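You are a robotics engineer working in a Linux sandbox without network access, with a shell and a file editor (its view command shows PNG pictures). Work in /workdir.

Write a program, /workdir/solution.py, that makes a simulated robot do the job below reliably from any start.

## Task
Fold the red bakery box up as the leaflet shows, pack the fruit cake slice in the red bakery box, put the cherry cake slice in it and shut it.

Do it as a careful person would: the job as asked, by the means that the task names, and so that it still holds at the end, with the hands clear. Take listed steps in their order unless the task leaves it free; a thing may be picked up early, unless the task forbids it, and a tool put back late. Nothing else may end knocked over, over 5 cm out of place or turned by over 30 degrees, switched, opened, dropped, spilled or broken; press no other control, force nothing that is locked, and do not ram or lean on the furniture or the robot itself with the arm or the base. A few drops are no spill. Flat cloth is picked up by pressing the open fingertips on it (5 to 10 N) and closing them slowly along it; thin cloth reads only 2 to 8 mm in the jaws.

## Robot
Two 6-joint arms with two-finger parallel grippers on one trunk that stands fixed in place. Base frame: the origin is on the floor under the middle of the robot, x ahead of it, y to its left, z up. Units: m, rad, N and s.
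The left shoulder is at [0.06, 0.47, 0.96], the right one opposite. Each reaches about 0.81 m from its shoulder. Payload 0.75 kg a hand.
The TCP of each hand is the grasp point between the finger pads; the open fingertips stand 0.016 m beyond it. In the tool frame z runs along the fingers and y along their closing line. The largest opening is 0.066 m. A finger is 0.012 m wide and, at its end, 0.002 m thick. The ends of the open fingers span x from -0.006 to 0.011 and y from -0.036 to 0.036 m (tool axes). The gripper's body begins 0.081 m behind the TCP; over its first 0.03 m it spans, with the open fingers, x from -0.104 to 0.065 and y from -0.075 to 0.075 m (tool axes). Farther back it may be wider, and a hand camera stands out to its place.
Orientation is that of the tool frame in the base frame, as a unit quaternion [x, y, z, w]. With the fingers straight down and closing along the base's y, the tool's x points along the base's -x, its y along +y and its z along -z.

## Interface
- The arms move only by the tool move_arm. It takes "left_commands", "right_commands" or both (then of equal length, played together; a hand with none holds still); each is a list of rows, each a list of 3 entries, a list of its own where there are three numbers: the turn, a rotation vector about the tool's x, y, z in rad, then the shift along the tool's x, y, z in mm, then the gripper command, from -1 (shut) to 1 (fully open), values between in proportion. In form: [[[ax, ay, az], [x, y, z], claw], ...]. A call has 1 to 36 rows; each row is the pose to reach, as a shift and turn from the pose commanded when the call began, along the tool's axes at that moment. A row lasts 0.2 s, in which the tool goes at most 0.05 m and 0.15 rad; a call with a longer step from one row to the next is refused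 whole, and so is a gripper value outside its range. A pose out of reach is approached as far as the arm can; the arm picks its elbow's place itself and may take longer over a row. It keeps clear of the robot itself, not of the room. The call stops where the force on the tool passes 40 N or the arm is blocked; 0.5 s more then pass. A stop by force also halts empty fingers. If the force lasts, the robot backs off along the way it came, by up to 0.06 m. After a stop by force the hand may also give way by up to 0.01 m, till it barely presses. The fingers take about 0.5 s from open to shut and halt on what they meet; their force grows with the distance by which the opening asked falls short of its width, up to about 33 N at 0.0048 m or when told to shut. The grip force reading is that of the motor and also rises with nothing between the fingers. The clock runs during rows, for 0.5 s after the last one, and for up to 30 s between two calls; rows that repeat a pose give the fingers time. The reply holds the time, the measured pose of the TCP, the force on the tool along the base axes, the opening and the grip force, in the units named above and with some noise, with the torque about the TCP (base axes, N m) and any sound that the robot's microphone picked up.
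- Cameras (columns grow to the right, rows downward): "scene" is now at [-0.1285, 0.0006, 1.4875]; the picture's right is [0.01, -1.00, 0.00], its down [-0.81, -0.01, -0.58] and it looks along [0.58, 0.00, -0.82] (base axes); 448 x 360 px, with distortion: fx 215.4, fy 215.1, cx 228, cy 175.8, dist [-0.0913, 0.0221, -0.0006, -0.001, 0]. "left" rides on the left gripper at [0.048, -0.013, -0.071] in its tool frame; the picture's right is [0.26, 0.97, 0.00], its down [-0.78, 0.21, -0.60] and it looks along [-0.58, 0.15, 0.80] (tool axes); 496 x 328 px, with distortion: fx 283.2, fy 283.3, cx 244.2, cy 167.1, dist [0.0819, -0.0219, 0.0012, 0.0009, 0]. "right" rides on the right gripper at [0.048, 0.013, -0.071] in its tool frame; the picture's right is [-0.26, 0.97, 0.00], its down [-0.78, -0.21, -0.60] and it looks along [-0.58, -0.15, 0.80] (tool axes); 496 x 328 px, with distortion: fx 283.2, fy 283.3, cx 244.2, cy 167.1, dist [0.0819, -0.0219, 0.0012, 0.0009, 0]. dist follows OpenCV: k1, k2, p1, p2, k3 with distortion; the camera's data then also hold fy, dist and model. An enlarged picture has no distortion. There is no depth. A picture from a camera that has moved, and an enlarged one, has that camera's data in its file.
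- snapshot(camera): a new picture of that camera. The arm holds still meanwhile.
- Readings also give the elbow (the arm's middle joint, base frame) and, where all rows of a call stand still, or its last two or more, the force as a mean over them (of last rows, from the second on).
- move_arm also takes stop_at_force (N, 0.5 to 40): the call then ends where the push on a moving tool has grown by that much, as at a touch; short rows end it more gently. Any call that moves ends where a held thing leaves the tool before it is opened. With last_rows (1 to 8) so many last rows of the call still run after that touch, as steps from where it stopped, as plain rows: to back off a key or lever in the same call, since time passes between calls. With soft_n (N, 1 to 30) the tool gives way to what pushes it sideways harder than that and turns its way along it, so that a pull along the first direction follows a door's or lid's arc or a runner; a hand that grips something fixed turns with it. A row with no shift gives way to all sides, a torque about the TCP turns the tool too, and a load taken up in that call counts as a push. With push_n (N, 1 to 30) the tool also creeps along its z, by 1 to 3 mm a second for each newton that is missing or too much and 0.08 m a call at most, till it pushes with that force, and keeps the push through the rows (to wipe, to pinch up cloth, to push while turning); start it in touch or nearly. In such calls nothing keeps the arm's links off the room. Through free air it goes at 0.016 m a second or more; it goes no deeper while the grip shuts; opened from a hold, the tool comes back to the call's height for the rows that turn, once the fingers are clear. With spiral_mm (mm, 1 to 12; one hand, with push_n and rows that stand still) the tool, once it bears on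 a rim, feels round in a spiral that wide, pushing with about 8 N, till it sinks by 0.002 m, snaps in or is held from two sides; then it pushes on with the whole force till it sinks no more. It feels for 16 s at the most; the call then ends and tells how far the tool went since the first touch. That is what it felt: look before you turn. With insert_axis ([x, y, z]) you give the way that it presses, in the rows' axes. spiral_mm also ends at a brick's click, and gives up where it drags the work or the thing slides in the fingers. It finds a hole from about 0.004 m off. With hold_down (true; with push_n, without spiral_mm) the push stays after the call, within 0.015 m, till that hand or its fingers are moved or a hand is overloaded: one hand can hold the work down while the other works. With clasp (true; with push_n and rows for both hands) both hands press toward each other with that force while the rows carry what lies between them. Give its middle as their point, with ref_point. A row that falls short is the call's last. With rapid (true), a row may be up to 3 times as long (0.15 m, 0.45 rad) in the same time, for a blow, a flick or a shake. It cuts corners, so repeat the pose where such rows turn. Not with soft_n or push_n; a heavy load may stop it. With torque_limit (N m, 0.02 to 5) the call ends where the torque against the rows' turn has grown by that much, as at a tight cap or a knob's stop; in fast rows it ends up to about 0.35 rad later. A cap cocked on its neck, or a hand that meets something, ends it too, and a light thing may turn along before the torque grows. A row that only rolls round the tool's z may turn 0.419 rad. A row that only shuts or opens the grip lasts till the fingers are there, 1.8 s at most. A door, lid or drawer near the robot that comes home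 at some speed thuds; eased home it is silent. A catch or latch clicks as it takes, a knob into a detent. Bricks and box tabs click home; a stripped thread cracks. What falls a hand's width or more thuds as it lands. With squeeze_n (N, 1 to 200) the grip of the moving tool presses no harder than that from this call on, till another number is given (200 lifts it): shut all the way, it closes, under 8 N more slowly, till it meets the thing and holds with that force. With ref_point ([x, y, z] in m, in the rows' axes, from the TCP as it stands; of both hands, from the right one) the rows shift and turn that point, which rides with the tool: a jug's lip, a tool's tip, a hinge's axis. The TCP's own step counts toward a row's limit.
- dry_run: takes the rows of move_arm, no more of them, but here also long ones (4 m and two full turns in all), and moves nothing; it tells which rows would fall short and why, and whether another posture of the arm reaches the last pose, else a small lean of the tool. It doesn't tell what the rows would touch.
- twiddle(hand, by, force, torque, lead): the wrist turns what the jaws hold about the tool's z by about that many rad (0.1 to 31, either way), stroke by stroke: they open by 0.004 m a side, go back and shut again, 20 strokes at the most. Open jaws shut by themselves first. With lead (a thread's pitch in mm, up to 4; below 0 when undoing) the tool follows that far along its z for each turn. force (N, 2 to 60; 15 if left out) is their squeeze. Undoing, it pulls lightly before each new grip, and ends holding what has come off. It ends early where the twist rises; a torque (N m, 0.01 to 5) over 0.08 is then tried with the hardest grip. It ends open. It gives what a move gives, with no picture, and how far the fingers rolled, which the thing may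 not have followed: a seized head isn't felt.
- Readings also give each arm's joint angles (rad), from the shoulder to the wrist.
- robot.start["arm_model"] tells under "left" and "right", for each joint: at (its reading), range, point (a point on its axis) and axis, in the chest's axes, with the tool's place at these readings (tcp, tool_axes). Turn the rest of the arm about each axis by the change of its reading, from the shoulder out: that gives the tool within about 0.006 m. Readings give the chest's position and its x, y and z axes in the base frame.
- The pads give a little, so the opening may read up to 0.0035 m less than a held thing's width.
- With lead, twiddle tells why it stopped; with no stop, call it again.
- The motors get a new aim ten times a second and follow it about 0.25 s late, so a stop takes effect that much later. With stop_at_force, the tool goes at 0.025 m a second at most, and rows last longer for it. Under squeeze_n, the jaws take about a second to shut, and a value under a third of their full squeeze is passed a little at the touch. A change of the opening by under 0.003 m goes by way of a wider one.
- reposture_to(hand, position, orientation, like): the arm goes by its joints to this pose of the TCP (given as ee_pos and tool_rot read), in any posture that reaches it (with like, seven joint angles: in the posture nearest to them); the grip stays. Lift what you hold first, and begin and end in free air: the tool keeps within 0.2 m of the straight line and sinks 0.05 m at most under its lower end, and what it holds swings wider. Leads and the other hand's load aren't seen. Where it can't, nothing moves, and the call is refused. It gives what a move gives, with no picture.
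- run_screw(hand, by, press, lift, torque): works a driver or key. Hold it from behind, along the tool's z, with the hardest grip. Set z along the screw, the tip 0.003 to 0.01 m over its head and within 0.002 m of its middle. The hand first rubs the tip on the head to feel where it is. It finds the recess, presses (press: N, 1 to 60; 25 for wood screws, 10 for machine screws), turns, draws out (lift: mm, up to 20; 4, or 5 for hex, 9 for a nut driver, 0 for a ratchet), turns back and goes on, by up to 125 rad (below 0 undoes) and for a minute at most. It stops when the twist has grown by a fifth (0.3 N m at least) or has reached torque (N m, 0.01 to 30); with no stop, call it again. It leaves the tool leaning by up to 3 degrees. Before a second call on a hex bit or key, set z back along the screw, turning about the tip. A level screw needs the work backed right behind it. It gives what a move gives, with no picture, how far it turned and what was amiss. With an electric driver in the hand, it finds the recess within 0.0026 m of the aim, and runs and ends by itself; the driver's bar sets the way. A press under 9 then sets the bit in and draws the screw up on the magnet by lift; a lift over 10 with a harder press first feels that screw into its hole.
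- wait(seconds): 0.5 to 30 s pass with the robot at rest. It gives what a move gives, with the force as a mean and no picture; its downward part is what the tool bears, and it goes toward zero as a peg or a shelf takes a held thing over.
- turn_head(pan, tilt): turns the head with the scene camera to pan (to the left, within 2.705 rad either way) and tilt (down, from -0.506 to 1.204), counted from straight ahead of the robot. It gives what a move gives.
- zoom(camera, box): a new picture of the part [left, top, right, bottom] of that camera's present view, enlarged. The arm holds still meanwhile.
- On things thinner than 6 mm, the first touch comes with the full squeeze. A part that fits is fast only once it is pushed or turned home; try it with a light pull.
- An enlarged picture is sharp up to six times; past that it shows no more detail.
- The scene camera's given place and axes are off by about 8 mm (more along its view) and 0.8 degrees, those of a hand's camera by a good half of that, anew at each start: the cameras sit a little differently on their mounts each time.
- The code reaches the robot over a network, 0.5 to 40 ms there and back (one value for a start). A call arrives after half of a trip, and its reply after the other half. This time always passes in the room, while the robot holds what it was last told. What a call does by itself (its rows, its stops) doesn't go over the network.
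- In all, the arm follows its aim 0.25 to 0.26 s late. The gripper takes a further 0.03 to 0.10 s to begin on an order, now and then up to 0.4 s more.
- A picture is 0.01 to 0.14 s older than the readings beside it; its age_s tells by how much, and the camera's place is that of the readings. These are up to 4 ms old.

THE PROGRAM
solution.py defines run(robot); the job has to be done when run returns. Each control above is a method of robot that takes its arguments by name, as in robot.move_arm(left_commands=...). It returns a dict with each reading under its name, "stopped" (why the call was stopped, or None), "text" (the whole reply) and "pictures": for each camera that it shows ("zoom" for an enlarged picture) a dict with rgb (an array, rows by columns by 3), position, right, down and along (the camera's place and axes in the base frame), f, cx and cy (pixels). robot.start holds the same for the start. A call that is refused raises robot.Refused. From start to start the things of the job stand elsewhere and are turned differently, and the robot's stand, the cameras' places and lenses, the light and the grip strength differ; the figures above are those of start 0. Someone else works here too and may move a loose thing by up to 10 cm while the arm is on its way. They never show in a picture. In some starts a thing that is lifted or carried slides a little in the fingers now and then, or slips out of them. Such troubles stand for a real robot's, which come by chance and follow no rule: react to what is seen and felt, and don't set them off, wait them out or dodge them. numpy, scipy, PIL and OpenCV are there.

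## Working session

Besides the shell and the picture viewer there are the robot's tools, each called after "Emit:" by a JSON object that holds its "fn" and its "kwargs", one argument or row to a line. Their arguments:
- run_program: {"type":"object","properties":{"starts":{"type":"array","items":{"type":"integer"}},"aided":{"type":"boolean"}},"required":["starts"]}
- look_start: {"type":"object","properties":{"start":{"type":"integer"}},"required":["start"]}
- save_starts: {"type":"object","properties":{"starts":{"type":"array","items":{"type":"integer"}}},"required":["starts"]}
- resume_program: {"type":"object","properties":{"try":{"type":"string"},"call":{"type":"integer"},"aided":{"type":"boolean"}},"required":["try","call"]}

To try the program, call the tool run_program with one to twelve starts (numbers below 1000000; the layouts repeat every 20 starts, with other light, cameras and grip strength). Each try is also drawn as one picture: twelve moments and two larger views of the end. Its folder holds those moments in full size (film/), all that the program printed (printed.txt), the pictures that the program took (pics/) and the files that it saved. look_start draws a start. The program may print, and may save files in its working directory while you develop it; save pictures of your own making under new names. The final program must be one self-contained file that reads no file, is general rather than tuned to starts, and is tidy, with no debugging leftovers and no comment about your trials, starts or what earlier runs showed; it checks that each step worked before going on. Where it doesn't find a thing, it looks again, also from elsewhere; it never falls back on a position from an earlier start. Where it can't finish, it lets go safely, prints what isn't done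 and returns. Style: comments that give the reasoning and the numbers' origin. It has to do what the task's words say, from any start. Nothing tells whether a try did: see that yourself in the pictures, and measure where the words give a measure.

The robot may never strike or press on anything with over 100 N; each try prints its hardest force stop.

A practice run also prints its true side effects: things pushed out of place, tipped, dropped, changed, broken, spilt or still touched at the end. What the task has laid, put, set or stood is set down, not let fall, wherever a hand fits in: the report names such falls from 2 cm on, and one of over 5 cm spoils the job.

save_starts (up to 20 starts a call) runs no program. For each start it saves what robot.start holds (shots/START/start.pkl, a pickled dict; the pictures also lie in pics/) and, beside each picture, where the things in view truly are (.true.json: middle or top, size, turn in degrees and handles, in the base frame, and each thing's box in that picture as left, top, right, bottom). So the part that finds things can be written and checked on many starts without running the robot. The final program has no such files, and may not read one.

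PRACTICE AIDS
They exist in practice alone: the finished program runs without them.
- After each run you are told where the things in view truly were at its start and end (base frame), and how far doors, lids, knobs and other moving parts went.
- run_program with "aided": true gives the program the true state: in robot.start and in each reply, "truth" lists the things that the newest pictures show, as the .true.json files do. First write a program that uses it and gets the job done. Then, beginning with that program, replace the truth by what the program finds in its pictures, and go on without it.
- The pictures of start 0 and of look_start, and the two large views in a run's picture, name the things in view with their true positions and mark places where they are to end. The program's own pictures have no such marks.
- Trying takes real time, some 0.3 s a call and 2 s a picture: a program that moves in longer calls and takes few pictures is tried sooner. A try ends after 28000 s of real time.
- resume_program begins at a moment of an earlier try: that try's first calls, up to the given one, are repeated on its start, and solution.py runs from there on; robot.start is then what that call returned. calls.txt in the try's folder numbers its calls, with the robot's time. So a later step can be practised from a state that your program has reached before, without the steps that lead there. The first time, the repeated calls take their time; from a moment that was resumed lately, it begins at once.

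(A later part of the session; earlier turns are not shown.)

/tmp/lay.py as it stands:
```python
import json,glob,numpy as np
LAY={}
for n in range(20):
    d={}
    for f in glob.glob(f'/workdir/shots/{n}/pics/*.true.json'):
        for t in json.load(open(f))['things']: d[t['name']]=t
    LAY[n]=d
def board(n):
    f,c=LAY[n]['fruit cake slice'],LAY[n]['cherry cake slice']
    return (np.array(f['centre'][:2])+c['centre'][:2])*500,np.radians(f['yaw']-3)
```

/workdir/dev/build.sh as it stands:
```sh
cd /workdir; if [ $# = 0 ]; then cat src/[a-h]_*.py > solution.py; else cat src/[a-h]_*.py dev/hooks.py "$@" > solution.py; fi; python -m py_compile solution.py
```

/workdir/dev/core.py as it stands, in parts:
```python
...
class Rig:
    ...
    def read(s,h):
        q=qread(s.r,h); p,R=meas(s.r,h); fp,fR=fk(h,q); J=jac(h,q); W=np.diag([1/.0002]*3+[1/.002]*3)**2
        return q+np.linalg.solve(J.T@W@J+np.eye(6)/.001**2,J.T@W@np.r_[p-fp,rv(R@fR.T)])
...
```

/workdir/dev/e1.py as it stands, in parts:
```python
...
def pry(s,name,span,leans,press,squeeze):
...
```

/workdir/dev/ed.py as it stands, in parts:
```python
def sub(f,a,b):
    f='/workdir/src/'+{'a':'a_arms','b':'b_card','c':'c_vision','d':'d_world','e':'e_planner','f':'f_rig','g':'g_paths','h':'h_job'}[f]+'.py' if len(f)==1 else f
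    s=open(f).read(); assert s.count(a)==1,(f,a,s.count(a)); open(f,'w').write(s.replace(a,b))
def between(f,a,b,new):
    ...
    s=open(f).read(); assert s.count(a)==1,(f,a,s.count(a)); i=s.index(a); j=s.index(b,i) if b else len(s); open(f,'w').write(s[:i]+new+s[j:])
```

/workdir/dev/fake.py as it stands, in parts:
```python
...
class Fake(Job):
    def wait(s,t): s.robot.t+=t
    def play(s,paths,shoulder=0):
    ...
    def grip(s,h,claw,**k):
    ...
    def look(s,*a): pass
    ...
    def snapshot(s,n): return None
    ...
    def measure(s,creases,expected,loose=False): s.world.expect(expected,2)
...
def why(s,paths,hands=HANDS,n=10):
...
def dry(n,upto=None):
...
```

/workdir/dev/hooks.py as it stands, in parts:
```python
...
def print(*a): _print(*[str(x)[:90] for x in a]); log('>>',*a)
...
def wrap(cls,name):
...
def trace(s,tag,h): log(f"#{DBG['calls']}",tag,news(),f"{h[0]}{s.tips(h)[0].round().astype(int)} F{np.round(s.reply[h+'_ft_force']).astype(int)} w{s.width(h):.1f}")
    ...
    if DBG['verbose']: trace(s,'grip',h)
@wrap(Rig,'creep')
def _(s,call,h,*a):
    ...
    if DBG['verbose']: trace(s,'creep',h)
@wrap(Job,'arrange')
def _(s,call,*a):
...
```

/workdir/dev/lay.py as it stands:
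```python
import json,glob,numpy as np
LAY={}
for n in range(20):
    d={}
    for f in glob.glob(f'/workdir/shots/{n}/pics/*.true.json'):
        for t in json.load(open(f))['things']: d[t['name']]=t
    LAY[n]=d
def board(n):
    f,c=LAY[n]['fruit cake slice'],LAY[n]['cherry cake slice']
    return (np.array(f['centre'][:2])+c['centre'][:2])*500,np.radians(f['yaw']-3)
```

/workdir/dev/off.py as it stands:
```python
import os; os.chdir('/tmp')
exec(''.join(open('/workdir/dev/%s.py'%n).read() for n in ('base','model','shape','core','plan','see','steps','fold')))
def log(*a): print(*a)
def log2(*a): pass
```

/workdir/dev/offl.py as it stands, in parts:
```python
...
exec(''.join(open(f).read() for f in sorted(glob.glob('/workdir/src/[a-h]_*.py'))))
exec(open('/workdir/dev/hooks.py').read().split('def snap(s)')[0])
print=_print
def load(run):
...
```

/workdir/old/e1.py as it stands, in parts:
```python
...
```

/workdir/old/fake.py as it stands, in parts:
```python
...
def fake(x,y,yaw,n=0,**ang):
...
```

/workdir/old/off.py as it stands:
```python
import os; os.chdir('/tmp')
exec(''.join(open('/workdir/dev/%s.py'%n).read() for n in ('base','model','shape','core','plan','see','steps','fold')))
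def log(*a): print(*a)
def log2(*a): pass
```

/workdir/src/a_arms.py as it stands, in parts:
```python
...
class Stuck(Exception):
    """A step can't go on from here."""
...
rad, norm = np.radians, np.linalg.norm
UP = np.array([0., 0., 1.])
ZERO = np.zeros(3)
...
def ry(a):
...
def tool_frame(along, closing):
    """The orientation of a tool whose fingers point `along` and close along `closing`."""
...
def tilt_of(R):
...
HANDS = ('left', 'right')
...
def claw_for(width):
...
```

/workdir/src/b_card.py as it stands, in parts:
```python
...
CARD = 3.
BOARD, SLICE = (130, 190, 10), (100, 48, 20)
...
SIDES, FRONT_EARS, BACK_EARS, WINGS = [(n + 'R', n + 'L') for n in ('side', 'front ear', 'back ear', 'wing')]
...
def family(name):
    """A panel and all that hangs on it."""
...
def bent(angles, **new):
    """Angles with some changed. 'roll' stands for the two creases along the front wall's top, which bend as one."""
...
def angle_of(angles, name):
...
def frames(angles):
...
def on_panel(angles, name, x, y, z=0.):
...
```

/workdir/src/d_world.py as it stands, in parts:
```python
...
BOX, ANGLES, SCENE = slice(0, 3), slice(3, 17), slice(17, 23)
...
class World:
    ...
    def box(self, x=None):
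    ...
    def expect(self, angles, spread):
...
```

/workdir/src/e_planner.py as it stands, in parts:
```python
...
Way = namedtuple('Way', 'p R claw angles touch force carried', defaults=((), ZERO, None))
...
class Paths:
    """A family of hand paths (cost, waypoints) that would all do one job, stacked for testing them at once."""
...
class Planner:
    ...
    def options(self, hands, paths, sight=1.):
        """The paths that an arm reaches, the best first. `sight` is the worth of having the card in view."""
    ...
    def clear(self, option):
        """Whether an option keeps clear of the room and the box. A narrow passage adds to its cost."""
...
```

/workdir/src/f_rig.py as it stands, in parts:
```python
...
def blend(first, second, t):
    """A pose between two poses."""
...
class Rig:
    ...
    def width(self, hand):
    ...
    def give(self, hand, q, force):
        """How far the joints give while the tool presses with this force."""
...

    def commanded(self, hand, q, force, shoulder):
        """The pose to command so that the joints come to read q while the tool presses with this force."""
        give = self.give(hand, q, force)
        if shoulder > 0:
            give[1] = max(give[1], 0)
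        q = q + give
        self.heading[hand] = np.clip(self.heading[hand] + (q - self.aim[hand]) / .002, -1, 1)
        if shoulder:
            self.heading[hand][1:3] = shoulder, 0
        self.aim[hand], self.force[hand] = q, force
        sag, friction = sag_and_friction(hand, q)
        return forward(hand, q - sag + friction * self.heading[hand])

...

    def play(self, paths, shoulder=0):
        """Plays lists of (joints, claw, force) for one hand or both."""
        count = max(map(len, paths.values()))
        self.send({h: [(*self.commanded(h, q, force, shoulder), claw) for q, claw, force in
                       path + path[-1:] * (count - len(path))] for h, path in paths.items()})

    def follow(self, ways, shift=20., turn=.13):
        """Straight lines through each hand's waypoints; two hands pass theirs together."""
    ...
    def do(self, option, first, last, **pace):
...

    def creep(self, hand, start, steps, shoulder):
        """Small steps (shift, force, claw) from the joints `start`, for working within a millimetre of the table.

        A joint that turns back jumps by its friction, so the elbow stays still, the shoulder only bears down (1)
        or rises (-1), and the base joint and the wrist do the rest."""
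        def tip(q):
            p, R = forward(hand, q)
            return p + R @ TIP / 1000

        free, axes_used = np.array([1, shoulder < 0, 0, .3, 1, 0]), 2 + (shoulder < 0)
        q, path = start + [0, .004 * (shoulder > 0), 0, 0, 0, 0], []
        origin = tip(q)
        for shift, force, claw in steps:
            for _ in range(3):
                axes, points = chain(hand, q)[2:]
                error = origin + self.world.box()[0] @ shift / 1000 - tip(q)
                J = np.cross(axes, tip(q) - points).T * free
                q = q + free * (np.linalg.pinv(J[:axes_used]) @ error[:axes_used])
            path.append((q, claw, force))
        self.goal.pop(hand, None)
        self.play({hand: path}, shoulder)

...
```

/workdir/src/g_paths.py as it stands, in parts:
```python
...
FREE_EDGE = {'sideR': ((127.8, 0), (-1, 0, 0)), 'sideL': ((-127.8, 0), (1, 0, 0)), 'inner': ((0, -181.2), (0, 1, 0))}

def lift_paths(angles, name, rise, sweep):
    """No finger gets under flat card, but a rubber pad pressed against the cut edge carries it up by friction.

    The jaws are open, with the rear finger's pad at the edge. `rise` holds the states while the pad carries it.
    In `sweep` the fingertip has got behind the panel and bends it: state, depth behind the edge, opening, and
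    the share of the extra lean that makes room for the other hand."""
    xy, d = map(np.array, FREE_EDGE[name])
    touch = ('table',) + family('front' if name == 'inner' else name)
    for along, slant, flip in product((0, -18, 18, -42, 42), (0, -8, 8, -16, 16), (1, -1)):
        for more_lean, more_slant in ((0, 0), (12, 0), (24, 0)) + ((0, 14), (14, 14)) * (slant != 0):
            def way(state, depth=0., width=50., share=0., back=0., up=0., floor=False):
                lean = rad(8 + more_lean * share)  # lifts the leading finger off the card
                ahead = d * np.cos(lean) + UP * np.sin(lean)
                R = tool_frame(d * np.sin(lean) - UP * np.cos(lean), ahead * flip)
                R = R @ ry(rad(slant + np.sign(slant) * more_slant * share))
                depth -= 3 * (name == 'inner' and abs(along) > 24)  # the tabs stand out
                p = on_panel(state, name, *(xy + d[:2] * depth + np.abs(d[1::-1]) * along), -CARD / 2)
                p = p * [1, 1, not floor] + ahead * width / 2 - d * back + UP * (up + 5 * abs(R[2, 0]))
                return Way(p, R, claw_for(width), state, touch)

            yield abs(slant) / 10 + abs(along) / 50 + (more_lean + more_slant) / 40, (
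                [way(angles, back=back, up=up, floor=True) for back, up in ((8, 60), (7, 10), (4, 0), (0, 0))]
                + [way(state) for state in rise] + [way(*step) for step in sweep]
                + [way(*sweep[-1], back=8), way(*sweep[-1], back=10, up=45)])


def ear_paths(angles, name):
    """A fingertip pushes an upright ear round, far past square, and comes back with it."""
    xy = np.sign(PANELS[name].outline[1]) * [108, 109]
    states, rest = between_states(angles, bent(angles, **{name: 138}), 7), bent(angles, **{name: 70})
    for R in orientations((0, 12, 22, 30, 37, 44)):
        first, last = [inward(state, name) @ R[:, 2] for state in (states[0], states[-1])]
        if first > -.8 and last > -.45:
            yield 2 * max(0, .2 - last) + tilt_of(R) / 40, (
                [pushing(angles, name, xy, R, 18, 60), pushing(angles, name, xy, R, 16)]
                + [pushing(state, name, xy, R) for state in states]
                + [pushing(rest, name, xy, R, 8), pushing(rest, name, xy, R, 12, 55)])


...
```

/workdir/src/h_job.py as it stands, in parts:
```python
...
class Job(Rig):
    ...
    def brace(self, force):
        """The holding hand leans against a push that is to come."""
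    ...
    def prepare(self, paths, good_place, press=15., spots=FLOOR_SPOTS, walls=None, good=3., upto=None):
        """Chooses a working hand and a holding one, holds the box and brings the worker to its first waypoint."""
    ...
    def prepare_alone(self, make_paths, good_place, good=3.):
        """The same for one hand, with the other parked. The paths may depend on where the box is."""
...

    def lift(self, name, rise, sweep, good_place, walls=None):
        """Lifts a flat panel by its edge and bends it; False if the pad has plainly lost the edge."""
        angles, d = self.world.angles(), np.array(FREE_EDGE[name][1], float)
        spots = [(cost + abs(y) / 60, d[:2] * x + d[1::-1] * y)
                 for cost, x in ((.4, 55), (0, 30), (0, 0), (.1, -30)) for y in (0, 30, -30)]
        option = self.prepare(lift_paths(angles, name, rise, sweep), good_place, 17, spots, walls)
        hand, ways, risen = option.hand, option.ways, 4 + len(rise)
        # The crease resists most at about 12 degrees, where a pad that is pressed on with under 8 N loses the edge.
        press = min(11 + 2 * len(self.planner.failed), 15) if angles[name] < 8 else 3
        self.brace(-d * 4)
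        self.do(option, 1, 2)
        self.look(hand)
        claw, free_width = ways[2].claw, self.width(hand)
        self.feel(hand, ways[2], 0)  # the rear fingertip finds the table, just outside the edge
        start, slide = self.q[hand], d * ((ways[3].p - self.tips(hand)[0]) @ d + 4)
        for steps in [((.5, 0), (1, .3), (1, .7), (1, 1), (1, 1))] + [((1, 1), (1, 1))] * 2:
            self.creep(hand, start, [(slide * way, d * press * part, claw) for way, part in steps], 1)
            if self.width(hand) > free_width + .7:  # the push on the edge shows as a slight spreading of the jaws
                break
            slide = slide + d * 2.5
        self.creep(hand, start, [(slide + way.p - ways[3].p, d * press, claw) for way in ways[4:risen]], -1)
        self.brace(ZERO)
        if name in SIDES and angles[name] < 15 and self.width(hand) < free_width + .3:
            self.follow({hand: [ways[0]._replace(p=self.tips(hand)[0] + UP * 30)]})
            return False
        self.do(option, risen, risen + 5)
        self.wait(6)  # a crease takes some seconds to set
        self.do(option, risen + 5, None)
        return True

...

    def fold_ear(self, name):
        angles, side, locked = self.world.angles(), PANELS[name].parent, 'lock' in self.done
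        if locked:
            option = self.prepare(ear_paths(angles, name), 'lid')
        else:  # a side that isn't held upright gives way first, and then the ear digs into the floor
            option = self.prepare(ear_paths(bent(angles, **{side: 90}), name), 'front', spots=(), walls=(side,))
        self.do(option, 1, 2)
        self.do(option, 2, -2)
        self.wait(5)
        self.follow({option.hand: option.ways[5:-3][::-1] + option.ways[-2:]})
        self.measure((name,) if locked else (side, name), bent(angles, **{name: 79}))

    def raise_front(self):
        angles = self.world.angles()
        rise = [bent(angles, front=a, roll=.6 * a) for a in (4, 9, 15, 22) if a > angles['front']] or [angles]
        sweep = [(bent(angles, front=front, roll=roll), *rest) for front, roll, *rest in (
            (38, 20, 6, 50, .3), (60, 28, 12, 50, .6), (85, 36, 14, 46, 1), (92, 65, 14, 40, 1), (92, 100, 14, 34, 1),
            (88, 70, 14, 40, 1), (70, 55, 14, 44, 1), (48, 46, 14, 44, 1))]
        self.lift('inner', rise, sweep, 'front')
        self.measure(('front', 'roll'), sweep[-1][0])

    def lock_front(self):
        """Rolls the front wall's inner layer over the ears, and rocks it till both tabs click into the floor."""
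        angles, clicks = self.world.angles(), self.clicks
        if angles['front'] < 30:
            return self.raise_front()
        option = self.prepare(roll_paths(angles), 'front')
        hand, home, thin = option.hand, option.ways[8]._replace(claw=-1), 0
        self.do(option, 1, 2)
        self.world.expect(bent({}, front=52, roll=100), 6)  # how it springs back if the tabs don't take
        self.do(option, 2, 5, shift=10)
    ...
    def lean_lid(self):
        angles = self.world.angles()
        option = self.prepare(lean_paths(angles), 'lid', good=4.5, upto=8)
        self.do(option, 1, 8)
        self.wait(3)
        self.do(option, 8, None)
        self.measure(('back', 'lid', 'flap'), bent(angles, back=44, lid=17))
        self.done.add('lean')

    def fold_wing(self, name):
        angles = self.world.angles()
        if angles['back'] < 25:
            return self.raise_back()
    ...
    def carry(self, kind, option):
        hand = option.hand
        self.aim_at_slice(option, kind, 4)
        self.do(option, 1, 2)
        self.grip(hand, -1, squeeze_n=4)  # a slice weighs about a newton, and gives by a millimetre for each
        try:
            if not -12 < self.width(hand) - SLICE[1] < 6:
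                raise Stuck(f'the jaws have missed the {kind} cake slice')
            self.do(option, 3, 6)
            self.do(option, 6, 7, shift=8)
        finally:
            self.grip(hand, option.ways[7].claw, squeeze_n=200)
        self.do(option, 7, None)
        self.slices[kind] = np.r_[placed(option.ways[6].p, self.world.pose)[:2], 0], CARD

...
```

```bash
cd /workdir; cut -c1-150 runs/079_start4/printed.txt | grep -v '^== ' | tail -50; cat dev/fake.py | head -60
```

```text
import os,glob,pickle,time,sys
os.chdir('/tmp')
exec(''.join(open(f).read() for f in sorted(glob.glob('/workdir/src/[a-h]_*.py'))))
exec(open('/workdir/dev/lay.py').read())
np.set_printoptions(precision=1,suppress=True,linewidth=200)
def describe(o):
    R=o.ways[1].R; return f"{o.hand[0]}{o.cost:.1f}"
class FakeRobot:
    class Refused(Exception): pass
    def __init__(s,n): s.start=pickle.load(open(f'/workdir/shots/{n}/start.pkl','rb')); s.t=0
class Fake(Job):
    def wait(s,t): s.robot.t+=t
    def play(s,paths,shoulder=0):
        s.robot.t+=.7+.2*max(map(len,paths.values()))
        for h,p in paths.items():
            s.q[h]=s.aim[h]=p[-1][0]; s.claw[h]=p[-1][1]; s.force[h]=p[-1][2]; s.reply[h+'_ft_force']=[0,0,-p[-1][2][2]]; s.reply[h+'_grip_width']=(opening(p[-1][1])+bool(shoulder))/1000
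    def grip(s,h,claw,**k):
        s.claw[h]=claw; s.clicks+=0
        if k.get('squeeze_n',200)<100: s.reply[h+'_grip_width']=.048
        if k.get('squeeze_n')==200: s.true[s.kind]=np.r_[placed(s.worker.ways[6].p,s.world.pose)[:2],s.world.pose[2]+np.pi/2]
    def look(s,*a): pass
    def touched(s,*a): pass
    def find_box(s,*a,**k): return 0
    def snapshot(s,n): return None
    def see_room(s,p):
        if p is not None: Job.see_room(s,p)
    def aim_at_slice(s,o,kind,n): s.kind=kind
    def measure(s,creases,expected,loose=False): s.world.expect(expected,2)
    def find_slice(s,kind,near):
        pose=s.true[kind]; z=s.ground(pose); s.slices[kind]=pose,z; s.planner.blocks[kind]=Block(footprint(SLICE,pose),z+20,0); s.planner.blocks['board']=s.planner.blocks['board']._replace(top=10); return s.slices[kind]
    def draw_nearer(s,kind):
        if not Job.draw_nearer(s,kind): return False
        w=s.worker.ways; R=w[2].R; d=w[4].p-w[2].p
        old=s.true[kind].copy(); ray=old[:2]-SHOULDER['right'][:2]*1000; away=rz(old[2])[:,1]; away*=np.sign(away[:2]@ray); dist=np.clip(norm(ray)-550,20,120)
        while dist>10 and outside(footprint(BOARD,s.board),old-away*dist)>-27: dist-=3
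        s.true[kind]=old-away*dist; s.out.append(f'drag{dist:.0f}t{tilt_of(R):.0f}c{s.worker.cost:.1f}'); return True
    def arrange(s,*a):
        o=Job.arrange(s,*a); s.out.append('+'.join(map(describe,o if isinstance(o,tuple) else [o]))); return o
    def move_box(s,o): Job.move_box(s,o); s.out.append('>(%d,%d,%d)'%tuple(s.world.pose*[1,1,57.3]))
def layout(n):
    r=FakeRobot(n); s=Fake(r); s.out=[]; t=LAY[n]['red bakery box']; s.world.x[:3]=t['centre'][0]*1000,t['centre'][1]*1000,rad(t['yaw']); c=r.start['pictures']['scene']
    for h in HANDS: s.calibrate(h,r.start['pictures'][h]); s.q[h]=s.aim[h]=PARKED[h]
    b=TopView(c,*TABLE_VIEW).find_box(FLAT,np.array([420,100,0.]),180)[0]; s.world.x[17:19]=s.world.x[:2]-b[:2]; s.see_room(c); s.done.add('begin')
    s.true={k:np.r_[np.array(LAY[n][k+' cake slice']['centre'][:2])*1000,rad(LAY[n][k+' cake slice']['yaw'])] for k in ('fruit','cherry')}
    s.board=np.r_[board(n)[0],board(n)[1]]
    return s
def why(s,paths,hands=HANDS,n=10):
    A=s.planner.options(hands,paths); print(len(A),'reachable')
    for o in A[:n]:
        g=[min((v,k,i) for k,v in s.planner.gaps(s.planner.spheres(o.hand,q,w.claw,w[:2]),w.angles,w.touch).items()) for i,(w,q) in enumerate(zip(o.ways,o.joints))]
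        print(o.hand,round(o.cost,1),round(tilt_of(o.ways[1].R)),'gap %.0f %s @%d'%min(g))
def dry(n,upto=None):
    t0=time.time(); s=layout(n)
    for name,fin,act,tries in s.steps():
        if upto and upto in name: return s
        try:
            for k in range(4):
                if fin(): break
                act()
            else: raise Stuck('not finished')
```

```bash
cd /workdir; cut -c1-130 runs/079_start4/log.txt | tail -48; cat dev/last.sh
```

```text
== finding the box #12 t9 real 12
#12 plan l1.5/g46/az-53t10[-101,0,0] 0s
7 -0.0 [-103.3    1.2    6.2] T1.81 [ 2. -1. 36.] w65.7 [422.  -5.] 0
6 -0.0 [-103.4    1.7    6. ] T0.68 [-12.  21.  27.] w65.7 [422.  -5.] 0
5 -0.0 [-103.5    1.4    5.4] T0.61 [-11.  20.  26.] w65.7 [422.  -5.] 0
4 -0.0 [-103.5    1.4    4.9] T0.57 [-10.  18.  23.] w65.7 [422.  -5.] 0
3 -0.0 [-103.3    1.4    4.4] T0.45 [-10.  16.  22.] w65.7 [422.  -5.] 0
2 0.0 [-103.4    1.4    3.9] T-0.50 [-10.  16.  21.] w65.7 [422.  -5.] 0
1 0.1 [-102.9    1.6    4.3] T-0.82 [-12.  17.  22.] w65.7 [422.  -5.] 0
0 0.1 [-102.9    1.4    5.2] T-0.79 [-12.  18.  22.] w65.6 [422.  -5.] 0
2 0.1 [-102.9    1.4    4.7] T-0.06 [  7. -14.   7.] w65.8 [422.  -5.] 0
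grip 0.6 [-103.9    2.1    4.7] T-0.43 [ 2. -7.  7.] w51.1 [420.  -5.] 0
-2 4.5 [-103.5    1.4    5.9] T-0.67 [-15.  18.  22.] w48.7 [422.  -5.] 0
-6 8.4 [-102.8    1.1    7.5] T-0.74 [-16.  18.  22.] w48.7 [422.  -6.] 0
-10 11.6 [-102.3    1.     8.9] T-0.73 [-16.  18.  20.] w48.6 [422.  -6.] 0
-15 16.9 [-101.2    0.6   11.3] T-0.66 [-18.  18.  21.] w48.6 [422.  -6.] 0
-22 23.4 [-99.7   0.1  14.2] T-0.75 [-19.  18.  21.] w48.7 [423.  -6.] 0
-30 5.6 [-91.    3.3  10.8] T0.01 [-2. -0. 14.] w24.2 [420.  -2.] 0
#55 t42 measured sideL 5(6) [429.  -3.  -5.] sideL=6 <r 430 -6 z1 -6 t0> <f 386 -314 z20 -114 t0> <c 466 -356 z20 -121 t0>
#55 plan r0.3/g25/az90t6[0,-152,-1] 0s
7 0.7 -0.1 -0.1 [  -0.9 -154.4    4.3] T1.54 [-2. -2. 36.] w66.0 [430.  -6.] 0
6 0.7 -0.1 -0.1 [  -1.1 -154.3    4.1] T0.64 [-17. -14.  27.] w66.0 [430.  -6.] 0
5 0.7 -0.1 -0.1 [  -1.2 -154.3    3.4] T0.49 [-16. -12.  24.] w66.0 [430.  -6.] 0
4 0.7 -0.1 -0.1 [  -1.3 -154.4    2.9] T0.41 [-13. -11.  23.] w66.0 [430.  -6.] 0
3 0.1 -0.1 -0.1 [  -1.2 -154.5    2.1] T0.46 [-10.  -9.  20.] w66.0 [430.  -6.] 0
2 -0.1 0.7 -0.1 [  -1.2 -153.9    2.5] T-0.86 [-13. -12.  20.] w65.5 [430.  -6.] 0
1 -0.1 0.7 -0.1 [  -1.2 -153.9    2.9] T-0.88 [-12. -12.  19.] w65.5 [430.  -6.] 0
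0 -0.1 0.7 -0.1 [  -1.3 -153.8    3.6] T-0.85 [-14. -13.  20.] w65.0 [430.  -6.] 0
2 -0.1 0.8 -0.1 [  -1.4 -154.3    2.6] T-0.02 [10.  9.  5.] w66.0 [430.  -6.] 0
grip -0.1 0.3 1.3 [  -0.9 -156.5    2.8] T0.00 [8. 8. 5.] w49.7 [430.  -7.] 0
-2 -0.1 0.2 5.6 [  -0.2 -155.6    4.6] T-0.62 [-12. -16.  20.] w47.3 [431.  -5.] 0
-6 -0.1 0.5 9.2 [  -0.1 -154.6    6.2] T-0.41 [ -7. -12.  19.] w47.2 [431.  -4.] 0
-10 -0.1 1.0 12.5 [   0.2 -153.7    8. ] T-0.76 [-13. -17.  20.] w47.2 [432.  -4.] 0
-15 -0.2 3.4 15.0 [   0.4 -152.5   10.3] T-0.73 [-11. -16.  18.] w47.1 [432.  -3.] 0
-22 -0.2 4.1 20.8 [   0.  -151.4   13.1] T-0.66 [ -9. -16.  18.] w46.8 [432.  -3.] 0
-30 -0.2 4.4 28.3 [   0.2 -149.2   16.4] T-0.59 [-14. -22.  19.] w46.5 [433.  -2.] 0
#99 t76 measured front -0(-0) top 5(-0) inner 5(11) [433.   8.  -6.] inner=11 <r 435 6 z2 -7 t0>
END 81 76.4 {'move_arm': (45, 46), 'snapshot': (43, 22), 'zoom': (9, 5), 'wait': (2, 4)} 
d=$(ls -dt /workdir/runs/* | head -1); echo $d; sed -e 's/  */ /g' -e 's/\[ /[/g' -e 's/ \]/]/g' -e 's/\.0\([],]\)/\1/g' $d/log.txt | cut -c1-${1:-200}; tail -4 $d/printed.txt | cut -c1-200; date
```

```bash
cd /workdir; cp -r src old/src_$(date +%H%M); cp dev/e1.py old/e1_pry.py; cat > /tmp/e.py <<'EOF'
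exec(open('/workdir/dev/ed.py').read())
between('g','def lift_paths(','def ear_paths(','''def edge_tool(d, lean, slant, flip):
    """Jaws that close along d and point `lean` towards it, and the direction from the rear finger to the other."""
    ahead = d * np.cos(rad(lean)) + UP * np.sin(rad(lean))
    return tool_frame(d * np.sin(rad(lean)) - UP * np.cos(rad(lean)), ahead * flip) @ ry(rad(slant)), ahead


def pry_paths(angles, name):
    """No finger gets under flat card. So one fingertip pins the card just beyond the crease, the other's rubber pad
    is squeezed against the cut edge, and the hand leans over the pin: friction carries the edge up."""
    xy, d = map(np.array, FREE_EDGE[name])
    touch = ('table',) + family('front' if name == 'inner' else name)
    for along, slant, flip in product((0, -14, 14), (0, -8, 8), (1, -1)):
        pin = np.r_[xy + d[:2] * 58 + np.abs(d[1::-1]) * along, CARD]

        def way(lean, width, up=0., push=0., shut=False):
            R, ahead = edge_tool(d, lean, slant, flip)
            return Way(pin - ahead * width / 2 + UP * (up + 5 * abs(R[2, 0])), R, -1 if shut else claw_for(width),
                       angles, touch, -UP * push)

        yield abs(slant) / 10 + abs(along) / 50, (
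            [way(6, 65, 60), way(6, 65, 14), way(6, 65, 3, 3), way(6, 65, 0, 15), way(-3, 65, 0, 15)]
            + [way(lean, 56, 0, 15, True) for lean in (-4, -15, -26, -36)] + [way(-36, 65, 4), way(-30, 65, 55)])


def sweep_paths(angles, name, steps):
    """The rear finger of the open jaws goes under a raised edge like a wedge, and bends the panel.

    Each step gives the state, the fingertip's depth behind the edge, the opening and the push."""
    xy, d = map(np.array, FREE_EDGE[name])
    touch = ('table',) + family('front' if name == 'inner' else name)
    for along, lean, slant, flip in product((0, -16, 16), (40, 32, 24), (0, -10, 10, -20, 20), (1, -1)):
        R, ahead = edge_tool(d, lean, slant, flip)

        def way(state, depth, width, push=0., back=0., up=0.):
            Q = frames(state)[name][0]
            p = on_panel(state, name, *(xy + np.abs(d[1::-1]) * along), -CARD / 2)
            p = p + depth * min(Q @ d, np.cross(np.cross(UP, d), ahead), key=lambda down: down @ Q[:, 2]) - d * back
            p[2] = max(p[2], 2 + 5 * abs(R[2, 0])) + up
            force = Q[:, 2] * push - UP * max(0, push - 8) * max(0, Q[:, 2] @ d)  # or the box would tip over
            return Way(p + ahead * width / 2, R, claw_for(width), state, touch, force)

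        yield (40 - lean) / 30 + abs(slant) / 20 + abs(along) / 50, (
            [way(angles, 12, 50, 0, 26, up) for up in (60, 12, 0)] + [way(angles, 12, 50)]
            + [way(*step) for step in steps] + [way(*steps[-1], 10), way(*steps[-1], 25, 45)])


''')
between('h','    def lift(','    def fold_ear(','''    def pry(self, name, good_place):
        paths = Paths(pry_paths(self.world.angles(), name))
        option = self.prepare_alone(lambda: paths, good_place)
        hand, (first, last) = option.hand, option.ways[3:5]
        self.look(hand)
        self.do(option, 1, 2)
        self.look(hand)
        self.do(option, 2, 3)
        self.do(option, 3, 4)
        # The rear tip stands on the table. The hand leans on till the torque shows that the pin has the load.
        axis, least = self.world.box()[0] @ np.cross(FREE_EDGE[name][1], UP), np.inf
        for t in np.linspace(0, 1, 13)[1:]:
            p, R = blend(first, last, t)
            self.follow({hand: [first._replace(p=p, R=R)]})
            twist = axis @ self.reply[hand + '_torque']
            least = min(least, twist)
            if twist > least + .45:  # 15 N that move by 65 mm make 1 N m
                break
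        self.grip(hand, -1, squeeze_n=12)
        self.do(option, 5, 9, turn=.08)
        self.wait(2)
        self.grip(hand, 1, squeeze_n=200)
        self.do(option, 9, None)

    def sweep(self, name, steps, good_place, brace=0.):
        """Bends a panel whose edge is off the table. The steps go back from the farthest bend by three."""
        angles, d = self.world.angles(), np.array(FREE_EDGE[name][1], float)
        spots = [(cost + abs(y) / 60, d[:2] * x + d[1::-1] * y)
                 for cost, x in ((.4, 55), (0, 30), (0, 0), (.1, -30)) for y in (0, 30, -30)]
        option = self.prepare(sweep_paths(angles, name, steps), good_place, 17, spots, ())
        self.do(option, 1, 2)
        self.look(option.hand)
        self.brace(-d * brace)
        self.do(option, 2, -5, shift=12)
        self.wait(6)  # a crease takes some seconds to set
        self.do(option, -5, None)
        self.brace(ZERO)

    def raise_side(self, name):
        angles = self.world.angles()
        if angles[name] < 9:
            self.pry(name, name)
            return self.measure((name,), bent(angles, **{name: 14}), loose=True)
        self.sweep(name, [(bent(angles, **{name: max(a, angles[name])}), *rest) for a, *rest in (
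            (25, 12, 50, 3), (45, 12, 50, 4), (70, 12, 46, 5), (100, 12, 38, 6), (128, 12, 30, 6), (152, 12, 30, 7),
            (125, 12, 30, 3), (100, 14, 36, 0), (84, 14, 40, 0))], name, 3)
        self.measure((name,), bent(angles, **{name: 86}))

''')
between('h','    def raise_front(','    def lock_front(','''    def raise_front(self):
        """Stands the front wall up, and creases its top edge.

        Of the two creases there, the weaker would take all of the bend. The tabs only reach the floor if the outer
        one is well bent, so the push goes in close to it, where its lever is half as long again as the other's."""
        angles = self.world.angles()
        if on_panel(angles, 'inner', 0, -181.2)[2] < 9:
            self.pry('inner', 'front')
            return self.measure(('front', 'roll'), bent(angles, roll=14), loose=True)
        steps = [(bent(angles, front=max(front, angles['front']), top=top, inner=angle_of(angles, 'roll')), *rest)
                 for front, top, *rest in (
            (20, 0, 12, 50, 1), (45, 0, 14, 50, 2), (65, 0, 37, 50, 3), (88, 0, 37, 50, 5), (90, 10, 37, 50, 16),
            (90, 35, 37, 50, 16), (90, 65, 37, 50, 16), (90, 90, 37, 50, 18),
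            (90, 60, 37, 50, 5), (70, 50, 37, 50, 2), (48, 46, 37, 50, 0))]
        self.sweep('inner', steps, 'front', 7)
        self.measure(('front', 'roll'), steps[-1][0])

''')
between('f','    def creep(','    def grip(','')
sub('f','''    def commanded(self, hand, q, force, shoulder):''','''    def commanded(self, hand, q, force):''')
sub('f','''        give = self.give(hand, q, force)
        if shoulder > 0:
            give[1] = max(give[1], 0)
        q = q + give
''','''        q = q + self.give(hand, q, force)
''')
sub('f','''        if shoulder:
            self.heading[hand][1:3] = shoulder, 0
''','')
sub('f','def play(self, paths, shoulder=0):','def play(self, paths):')
sub('f','self.commanded(h, q, force, shoulder)','self.commanded(h, q, force)')
between('/workdir/dev/hooks.py',"@wrap(Rig,'creep')","@wrap(Job,'arrange')",'')
sub('h','''        try:
            if not -12 < self.width(hand) - SLICE[1] < 6:
                raise Stuck(f'the jaws have missed the {kind} cake slice')
            self.do(option, 3, 6)
            self.do(option, 6, 7, shift=8)
        finally:
            self.grip(hand, option.ways[7].claw, squeeze_n=200)
''','''        self.laden = True
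        try:
            if not -12 < self.width(hand) - SLICE[1] < 6:
                raise Stuck(f'the jaws have missed the {kind} cake slice')
            self.do(option, 3, 6)
            self.do(option, 6, 7, shift=8)
        finally:
            self.laden = False
            self.grip(hand, option.ways[7].claw, squeeze_n=200)
''')
EOF
python /tmp/e.py; cat dev/ed.py; sed -i 's/def play(s,paths,shoulder=0)/def play(s,paths)/; s/+bool(shoulder)//; s/s.reply\[h+._ft_force.\]=/s.reply[h+"_torque"]=np.zeros(3); &/' dev/fake.py; tail -12 dev/fake.py; sed -i 's/^def dry(n,upto=None)/def dry(n,upto=os.environ.get("UPTO"))/' dev/fake.py; UPTO=locking timeout 300 python dev/fake.py 4 0 | cut -c1-400
```

```text
def sub(f,a,b):
    f='/workdir/src/'+{'a':'a_arms','b':'b_card','c':'c_vision','d':'d_world','e':'e_planner','f':'f_rig','g':'g_paths','h':'h_job'}[f]+'.py' if len(f)==1 else f
    s=open(f).read(); assert s.count(a)==1,(f,a,s.count(a)); open(f,'w').write(s.replace(a,b))
def between(f,a,b,new):
    f='/workdir/src/'+{'a':'a_arms','b':'b_card','c':'c_vision','d':'d_world','e':'e_planner','f':'f_rig','g':'g_paths','h':'h_job'}[f]+'.py' if len(f)==1 else f
    s=open(f).read(); assert s.count(a)==1,(f,a,s.count(a)); i=s.index(a); j=s.index(b,i) if b else len(s); open(f,'w').write(s[:i]+new+s[j:])
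    t0=time.time(); s=layout(n)
    for name,fin,act,tries in s.steps():
        if upto and upto in name: return s
        try:
            for k in range(4):
                if fin(): break
                act()
            else: raise Stuck('not finished')
        except Stuck as e: s.out.append(f'STUCK {name}: {e}'); break
    print(n,*s.out,'|',round(time.time()-t0),round(s.robot.t),flush=True); return s
if __name__=='__main__' and sys.argv[0].endswith('fake.py'):
    for n in map(int,sys.argv[1:]): dry(n)Traceback (most recent call last):
  File "/workdir/dev/fake.py", line 64, in <module>
    for n in map(int,sys.argv[1:]): dry(n)
                                    ~~~^^^
  File "/workdir/dev/fake.py", line 59, in dry
    act()
    ~~~^^
  File "<string>", line 2057, in raise_side
  File "<string>", line 2037, in pry
  File "/workdir/dev/fake.py", line 20, in grip
    if k.get('squeeze_n')==200: s.true[s.kind]=np.r_[placed(s.worker.ways[6].p,s.world.pose)[:2],s.world.pose[2]+np.pi/2]
                                       ^^^^^^
AttributeError: 'Fake' object has no attribute 'kind'
```

```bash
cd /workdir; sed -i "s/if k.get('squeeze_n')==200: s.true/if k.get('squeeze_n')==200 and hasattr(s,'kind'): s.true/" dev/fake.py; UPTO=locking timeout 300 python dev/fake.py 4 0 7 | cut -c1-400
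cat > dev/e1.py <<'EOF'
LIMIT=2500
@wrap(Job,'wait')
def _(s,call,t):
    call(); s.snapshot('scene'); h=s.worker.hand; trace(s,'wait',h)
def test(s): steps(s,last='locking')
EOF
sh dev/build.sh dev/e1.py
```

```text
4 r1.9 >(450,99,-5) r1.8+l0.8 >(390,120,28) l0.6 l1.5+r1.2 >(380,99,4) r1.0+l1.1 r1.3+l0.9 STUCK raising the front wall: there is no place for the box at which the hands reach it | 11 164
0 l0.5 l0.3+r0.8 >(389,120,22) l0.7 >(409,130,28) r2.5+l1.0 >(370,110,4) r1.0+l1.1 r1.3+l0.9 STUCK raising the front wall: there is no place for the box at which the hands reach it | 14 155
7 l0.5 l1.1+r1.8 l0.9 r3.0+l0.4 >(380,119,4) r1.3+l0.5 r1.3+l0.9 STUCK raising the front wall: there is no place for the box at which the hands reach it | 12 141
```

```bash
cd /workdir; cat > /tmp/t.py <<'EOF'
exec(open('/workdir/dev/fake.py').read().split("if __name__")[0])
s=dry(4,'raising the front')
why(s,pry_paths(s.world.angles(),'inner'),n=4)
s.world.expect(bent({},roll=14),2)
class X(Exception): pass
def prep(paths,*a): 
    why(s,list(paths),n=8); raise X
s.prepare=prep
try: s.raise_front()
except X: pass
EOF
python /tmp/t.py
```

```text
0 reachable
38 reachable
right 0.5 40 gap 21 front earR @11
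right 0.7 32 gap 23 front earR @11
right 0.8 40 gap 14 front earR @11
right 0.8 40 gap 15 front earL @11
right 0.9 41 gap 18 front earR @11
right 1.0 24 gap 26 front earR @11
right 1.1 32 gap 16 front earR @11
right 1.1 24 gap 26 front earL @11
```

```bash
cd /workdir; cat > /tmp/e.py <<'EOF'
exec(open('/workdir/dev/ed.py').read())
sub('g','''    for along, slant, flip in product((0, -14, 14), (0, -8, 8), (1, -1)):
        pin''','''    for along, slant, flip, most in product((0, -14, 14), (0, -8, 8), (1, -1), (36, 31, 26, 22)):
        pin''')
sub('g','''        yield abs(slant) / 10 + abs(along) / 50, (
            [way(6, 65, 60), way(6, 65, 14), way(6, 65, 3, 3), way(6, 65, 0, 15), way(-3, 65, 0, 15)]
            + [way(lean, 56, 0, 15, True) for lean in (-4, -15, -26, -36)] + [way(-36, 65, 4), way(-30, 65, 55)])''','''        yield abs(slant) / 10 + abs(along) / 50 + (36 - most) / 12, (
            [way(6, 65, 60), way(6, 65, 14), way(6, 65, 3, 3), way(6, 65, 0, 15), way(-3, 65, 0, 15)]
            + [way(-lean, 54, 0, 15, True) for lean in np.linspace(4, most, 4)]
            + [way(-most, 65, 4), way(10 - most, 65, 55)])''')
sub('g','''            p[2] = max(p[2], 2 + 5 * abs(R[2, 0])) + up
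            force = Q[:, 2] * push - UP * max(0, push - 8) * max(0, Q[:, 2] @ d)  # or the box would tip over
''','''            force = Q[:, 2] * push - UP * max(0, push - 8) * max(0, Q[:, 2] @ d)  # or the box would tip over
            if p[2] < 2 and not up:  # under a low edge the tip slides on the table
                force = (d * (not back) - UP) * 3
            p[2] = max(p[2], 1.3 + 5 * abs(R[2, 0])) + up
''')
sub('g','''            [way(angles, 12, 50, 0, 26, up) for up in (60, 12, 0)] + [way(angles, 12, 50)]''','''            [way(angles, 12, 50, 0, 16, up) for up in (60, 12, 0)] + [way(angles, 12, 50)]''')
sub('h','''    def pry(self, name, good_place):
        paths = Paths(pry_paths(self.world.angles(), name))
''','''    def pry(self, name, good_place):
        """Gives a flat panel its first bend; True if a fingertip now gets under its edge."""
        angles = self.world.angles()
        if edge_height(angles, name) > 8:
            return True
        paths = Paths(pry_paths(angles, name))
''')
sub('h','''        self.wait(2)
        self.grip(hand, 1, squeeze_n=200)
        self.do(option, 9, None)
''','''        self.wait(3)
        held = self.width(hand) > 42  # the panels are 49 mm wide or more
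        self.grip(hand, 1, squeeze_n=200)
        self.do(option, 9, None)
        creases = (name,) if name in SIDES else ('front', 'roll')
        self.measure(creases, bent(angles, **{creases[-1]: 12 if held else 5}), loose=True)
        return held or edge_height(self.world.angles(), name) > 5
''')
between('h','    def raise_side(','    def fold_ear(','''    def raise_side(self, name):
        if self.pry(name, name):
            angles = self.world.angles()
            self.sweep(name, [(bent(angles, **{name: max(a, angles[name])}), *rest) for a, *rest in (
                (25, 12, 50, 3), (45, 12, 50, 4), (70, 12, 46, 5), (100, 12, 38, 6), (128, 12, 30, 6),
                (152, 12, 30, 7), (125, 12, 30, 3), (100, 14, 36, 0), (84, 14, 40, 0))], name, 3)
            self.measure((name,), bent(angles, **{name: 86}))

''')
sub('h','''        angles = self.world.angles()
        if on_panel(angles, 'inner', 0, -181.2)[2] < 9:
            self.pry('inner', 'front')
            return self.measure(('front', 'roll'), bent(angles, roll=14), loose=True)
''','''        if not self.pry('inner', 'front'):
            return
        angles = self.world.angles()
''')
sub('g','''def edge_tool(''','''def edge_height(angles, name):
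    return on_panel(angles, name, *FREE_EDGE[name][0], -CARD / 2)[2]


def edge_tool(''')
EOF
python /tmp/e.py; UPTO=locking timeout 300 python dev/fake.py 4 0 7 | cut -c1-400;  cat > /tmp/t.py <<'EOF'
exec(open('/workdir/dev/fake.py').read().split("if __name__")[0])
s=dry(4,'raising the front')
for x in (340,380,420,460):
  for y,t in ((100,4),(0,0),(150,25)):
    s.world.x[BOX]=x,y,rad(t)
    A=s.planner.options(HANDS,pry_paths(s.world.angles(),'inner')); A=[o for o in A if s.planner.clear(o)]
    print(x,y,t,[(o.hand[0],round(float(o.cost),1),round(tilt_of(o.ways[8].R)),round(o.gap)) for o in A[:3]])
EOF
python /tmp/t.py
```

```text
4 r1.8 r1.8 r1.8 r1.8 STUCK raising sideL: not finished | 1 92
0 l0.5 l0.5 l0.5 l0.5 STUCK raising sideR: not finished | 1 94
7 l0.5 l0.6 l0.6 l0.6 STUCK raising sideR: not finished | 1 93
4 r1.8 r1.8 r1.8 r1.8 STUCK raising sideL: not finished | 1 92
340 100 4 [('r', 1.9, 22, 63), ('r', 2.0, 22, 58), ('r', 2.1, 27, 55)]
340 0 0 [('r', 0.4, 36, 27), ('r', 0.7, 36, 19), ('r', 0.8, 31, 27)]
340 150 25 []
380 100 4 [('r', 2.7, 23, 56), ('r', 2.9, 23, 60), ('r', 3.2, 22, 56)]
380 0 0 [('r', 0.4, 36, 22), ('r', 0.7, 36, 27), ('r', 0.8, 31, 22)]
380 150 25 []
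420 100 4 []
420 0 0 [('r', 0.8, 31, 38), ('r', 0.9, 36, 32), ('r', 1.0, 36, 29)]
420 150 25 []
460 100 4 []
460 0 0 [('r', 1.6, 22, 56), ('r', 1.6, 32, 49), ('r', 1.6, 26, 56)]
460 150 25 []
```

```bash
cd /workdir; python - <<'EOF'
exec(open('/workdir/dev/ed.py').read())
sub('/workdir/dev/fake.py',"    def look(s,*a): pass","    def look(s,*a): pass\n    def width(s,h): return 48 if s.claw[h]==-1 and s.force[h][2]<-10 else Job.width(s,h)")
EOF
UPTO=locking timeout 300 python dev/fake.py 4 0 7 | cut -c1-400; sh dev/build.sh dev/e1.py
```

```text
(no output)
```

Emit:
{"fn": "run_program", "kwargs": {
  "starts": [4,7],
  "aided": true
}}

```text
start 4: the program ran to its end; ended at 522 s after 418 calls; force stops 1, the hardest at 40 N; side effects: sb box left side is still touched; picture: runs/080_start4/film.png
truly, at the start (base frame, m): red bakery box middle [0.422, -0.005, 0.741], turned -5.0 degrees; fruit cake slice middle [0.386, -0.314, 0.76], turned -114.0 degrees; red bakery box inside top [0.422, -0.003, 0.743], turned -5.0 degrees; cherry cake slice middle [0.466, -0.356, 0.76], turned -121.0 degrees; serving board middle [0.426, -0.335, 0.745], turned -117.0 degrees; red bakery box left back ear middle [0.329, 0.103, 0.741], turned to 0.0 degrees (shut 90.0, open 0.0); red bakery box left side middle [0.32, 0.004, 0.741], turned to -0.0 degrees (shut 90.0, open 0.0); red bakery box inner wall middle [0.408, -0.161, 0.741], turned to 0.0 degrees (shut 90.0, open 0.0); red bakery box back wall middle [0.431, 0.094, 0.741], turned to -0.0 degrees (shut 90.0, open 0.0); red bakery box wall top middle [0.411, -0.133, 0.741], turned to -0.0 degrees (shut 90.0, open 0.0); red bakery box left lid wing middle [0.349, 0.2, 0.741], turned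 to 0.0 degrees (shut 90.0, open 0.0); red bakery box left front ear middle [0.312, -0.096, 0.741], turned to -0.0 degrees (shut 90.0, open 0.0); red bakery box front wall middle [0.413, -0.104, 0.741], turned to -0.0 degrees (shut 90.0, open 0.0); red bakery box lid middle [0.439, 0.189, 0.741], turned to 0.0 degrees (shut 90.0, open 0.0); red bakery box right front ear middle [0.515, -0.114, 0.741], turned to -0.0 degrees (shut 90.0, open 0.0); red bakery box right back ear middle [0.533, 0.085, 0.741], turned to 0.0 degrees (shut 90.0, open 0.0)
truly, at the end (base frame, m): red bakery box middle [0.258, 0.043, 0.742], turned 0.0 degrees; fruit cake slice middle [0.386, -0.314, 0.76], turned -114.0 degrees; red bakery box inside top [0.258, 0.045, 0.743], turned 0.0 degrees; cherry cake slice middle [0.466, -0.356, 0.76], turned -121.0 degrees; serving board middle [0.426, -0.335, 0.745], turned -117.0 degrees; red bakery box lid flap middle [0.258, 0.327, 0.742], turned to 0.0 degrees (shut 90.0, open 0.0); red bakery box right lid wing middle [0.349, 0.24, 0.742], turned to 0.2 degrees (shut 90.0, open 0.0); red bakery box lid middle [0.258, 0.237, 0.741], turned to 0.0 degrees (shut 90.0, open 0.0); red bakery box right back ear middle [0.36, 0.142, 0.742], turned to 0.9 degrees (shut 90.0, open 0.0)
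truly, parts that move: red bakery box left back ear turns from 90 (shut) to 0 (open) degrees: 0 at the start, -15.6 to 10.5 on the way, 1.1 at the end; red bakery box left side turns from 90 (shut) to 0 (open) degrees: -0 at the start, -0 to 141.6 on the way, 83.2 at the end; red bakery box inner wall turns from 90 (shut) to 0 (open) degrees: 0 at the start, -0.1 to 0 on the way, -0.1 at the end; red bakery box back wall turns from 90 (shut) to 0 (open) degrees: -0 at the start, -0.1 to 0.3 on the way, -0 at the end; red bakery box wall top turns from 90 (shut) to 0 (open) degrees: -0 at the start, -0.1 to -0 on the way, -0.1 at the end; red bakery box left lid wing turns from 90 (shut) to 0 (open) degrees: 0 at the start, 0 to 0 on the way, 0 at the end; red bakery box left front ear turns from 90 (shut) to 0 (open) degrees: -0 at the start, -15.6 to -0 on the way, -2.4 at the end; red bakery box front wall turns from 90 (shut) to 0 (open) degrees: -0 at the start, -0 to 0.8 on the way, 0.6 at the end
raising sideL: stopped in row 15 (right hand): the force on the tool passed its limit at 4

start 7: the program ran to its end; ended at 493 s after 436 calls; force stops 0; side effects: none; picture: runs/080_start7/film.png
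truly, at the start (base frame, m): red bakery box middle [0.406, 0.188, 0.741], turned 68.0 degrees; fruit cake slice middle [0.507, -0.116, 0.76], turned -47.0 degrees; red bakery box inside top [0.404, 0.189, 0.743], turned 68.0 degrees; cherry cake slice middle [0.576, -0.059, 0.76], turned -54.0 degrees; red bakery box right side middle [0.445, 0.283, 0.741], turned to -0.0 degrees (shut 90.0, open 0.0); red bakery box right back ear middle [0.353, 0.32, 0.741], turned to 0.0 degrees (shut 90.0, open 0.0); red bakery box back wall middle [0.313, 0.226, 0.741], turned to -0.0 degrees (shut 90.0, open 0.0); red bakery box right front ear middle [0.537, 0.245, 0.741], turned to -0.0 degrees (shut 90.0, open 0.0); red bakery box right lid wing middle [0.258, 0.348, 0.741], turned to 0.0 degrees (shut 90.0, open 0.0); red bakery box front wall middle [0.498, 0.15, 0.741], turned to -0.0 degrees (shut 90.0, open 0.0); red bakery box lid middle [0.226, 0.262, 0.741], turned to 0.0 degrees (shut 90.0, open 0.0); red bakery box wall top middle [0.525, 0.139, 0.741], turned to -0.0 degrees (shut 90.0, open 0.0); red bakery box left side middle [0.367, 0.094, 0.741], turned to -0.0 degrees (shut 90.0, open 0.0); red bakery box left back ear middle [0.275, 0.132, 0.741], turned to 0.0 degrees (shut 90.0, open 0.0); red bakery box leaflet middle [0.673, 0.345, 0.873], turned -50.0 degrees; red bakery box left front ear middle [0.459, 0.056, 0.741], turned to -0.0 degrees (shut 90.0, open 0.0)
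truly, at the end (base frame, m): red bakery box middle [0.378, 0.106, 0.742], turned 54.0 degrees; fruit cake slice middle [0.511, -0.124, 0.76], turned -47.0 degrees; red bakery box inside top [0.377, 0.107, 0.743], turned 54.0 degrees; cherry cake slice middle [0.58, -0.066, 0.76], turned -53.0 degrees; red bakery box right lid wing middle [0.271, 0.295, 0.742], turned to 0.3 degrees (shut 90.0, open 0.0); red bakery box right back ear middle [0.357, 0.247, 0.742], turned to 1.3 degrees (shut 90.0, open 0.0); red bakery box leaflet middle [0.673, 0.345, 0.873], turned -50.0 degrees; red bakery box right side middle [0.438, 0.189, 0.742], turned to -0.0 degrees (shut 90.0, open 0.0); red bakery box lid middle [0.22, 0.219, 0.741], turned to 0.0 degrees (shut 90.0, open 0.0); red bakery box back wall middle [0.297, 0.164, 0.742], turned to -0.0 degrees (shut 90.0, open 0.0)
truly, parts that move: red bakery box right side turns from 90 (shut) to 0 (open) degrees: -0 at the start, -0.1 to 1 on the way, -0 at the end; red bakery box right back ear turns from 90 (shut) to 0 (open) degrees: 0 at the start, 0 to 1.9 on the way, 1.3 at the end; red bakery box back wall turns from 90 (shut) to 0 (open) degrees: -0 at the start, -0 to 0.2 on the way, -0 at the end; red bakery box right front ear turns from 90 (shut) to 0 (open) degrees: -0 at the start, -0 to 1.6 on the way, 1.2 at the end; red bakery box right lid wing turns from 90 (shut) to 0 (open) degrees: 0 at the start, 0 to 0.3 on the way, 0.3 at the end; red bakery box front wall turns from 90 (shut) to 0 (open) degrees: -0 at the start, -0 to 0.4 on the way, 0.3 at the end; red bakery box lid turns from 90 (shut) to 0 (open) degrees: 0 at the start, -0.2 to 0 on the way, 0 at the end; red bakery box wall top turns from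 90 (shut) to 0 (open) degrees: -0 at the start, -0.1 to 0.1 on the way, -0 at the end
```

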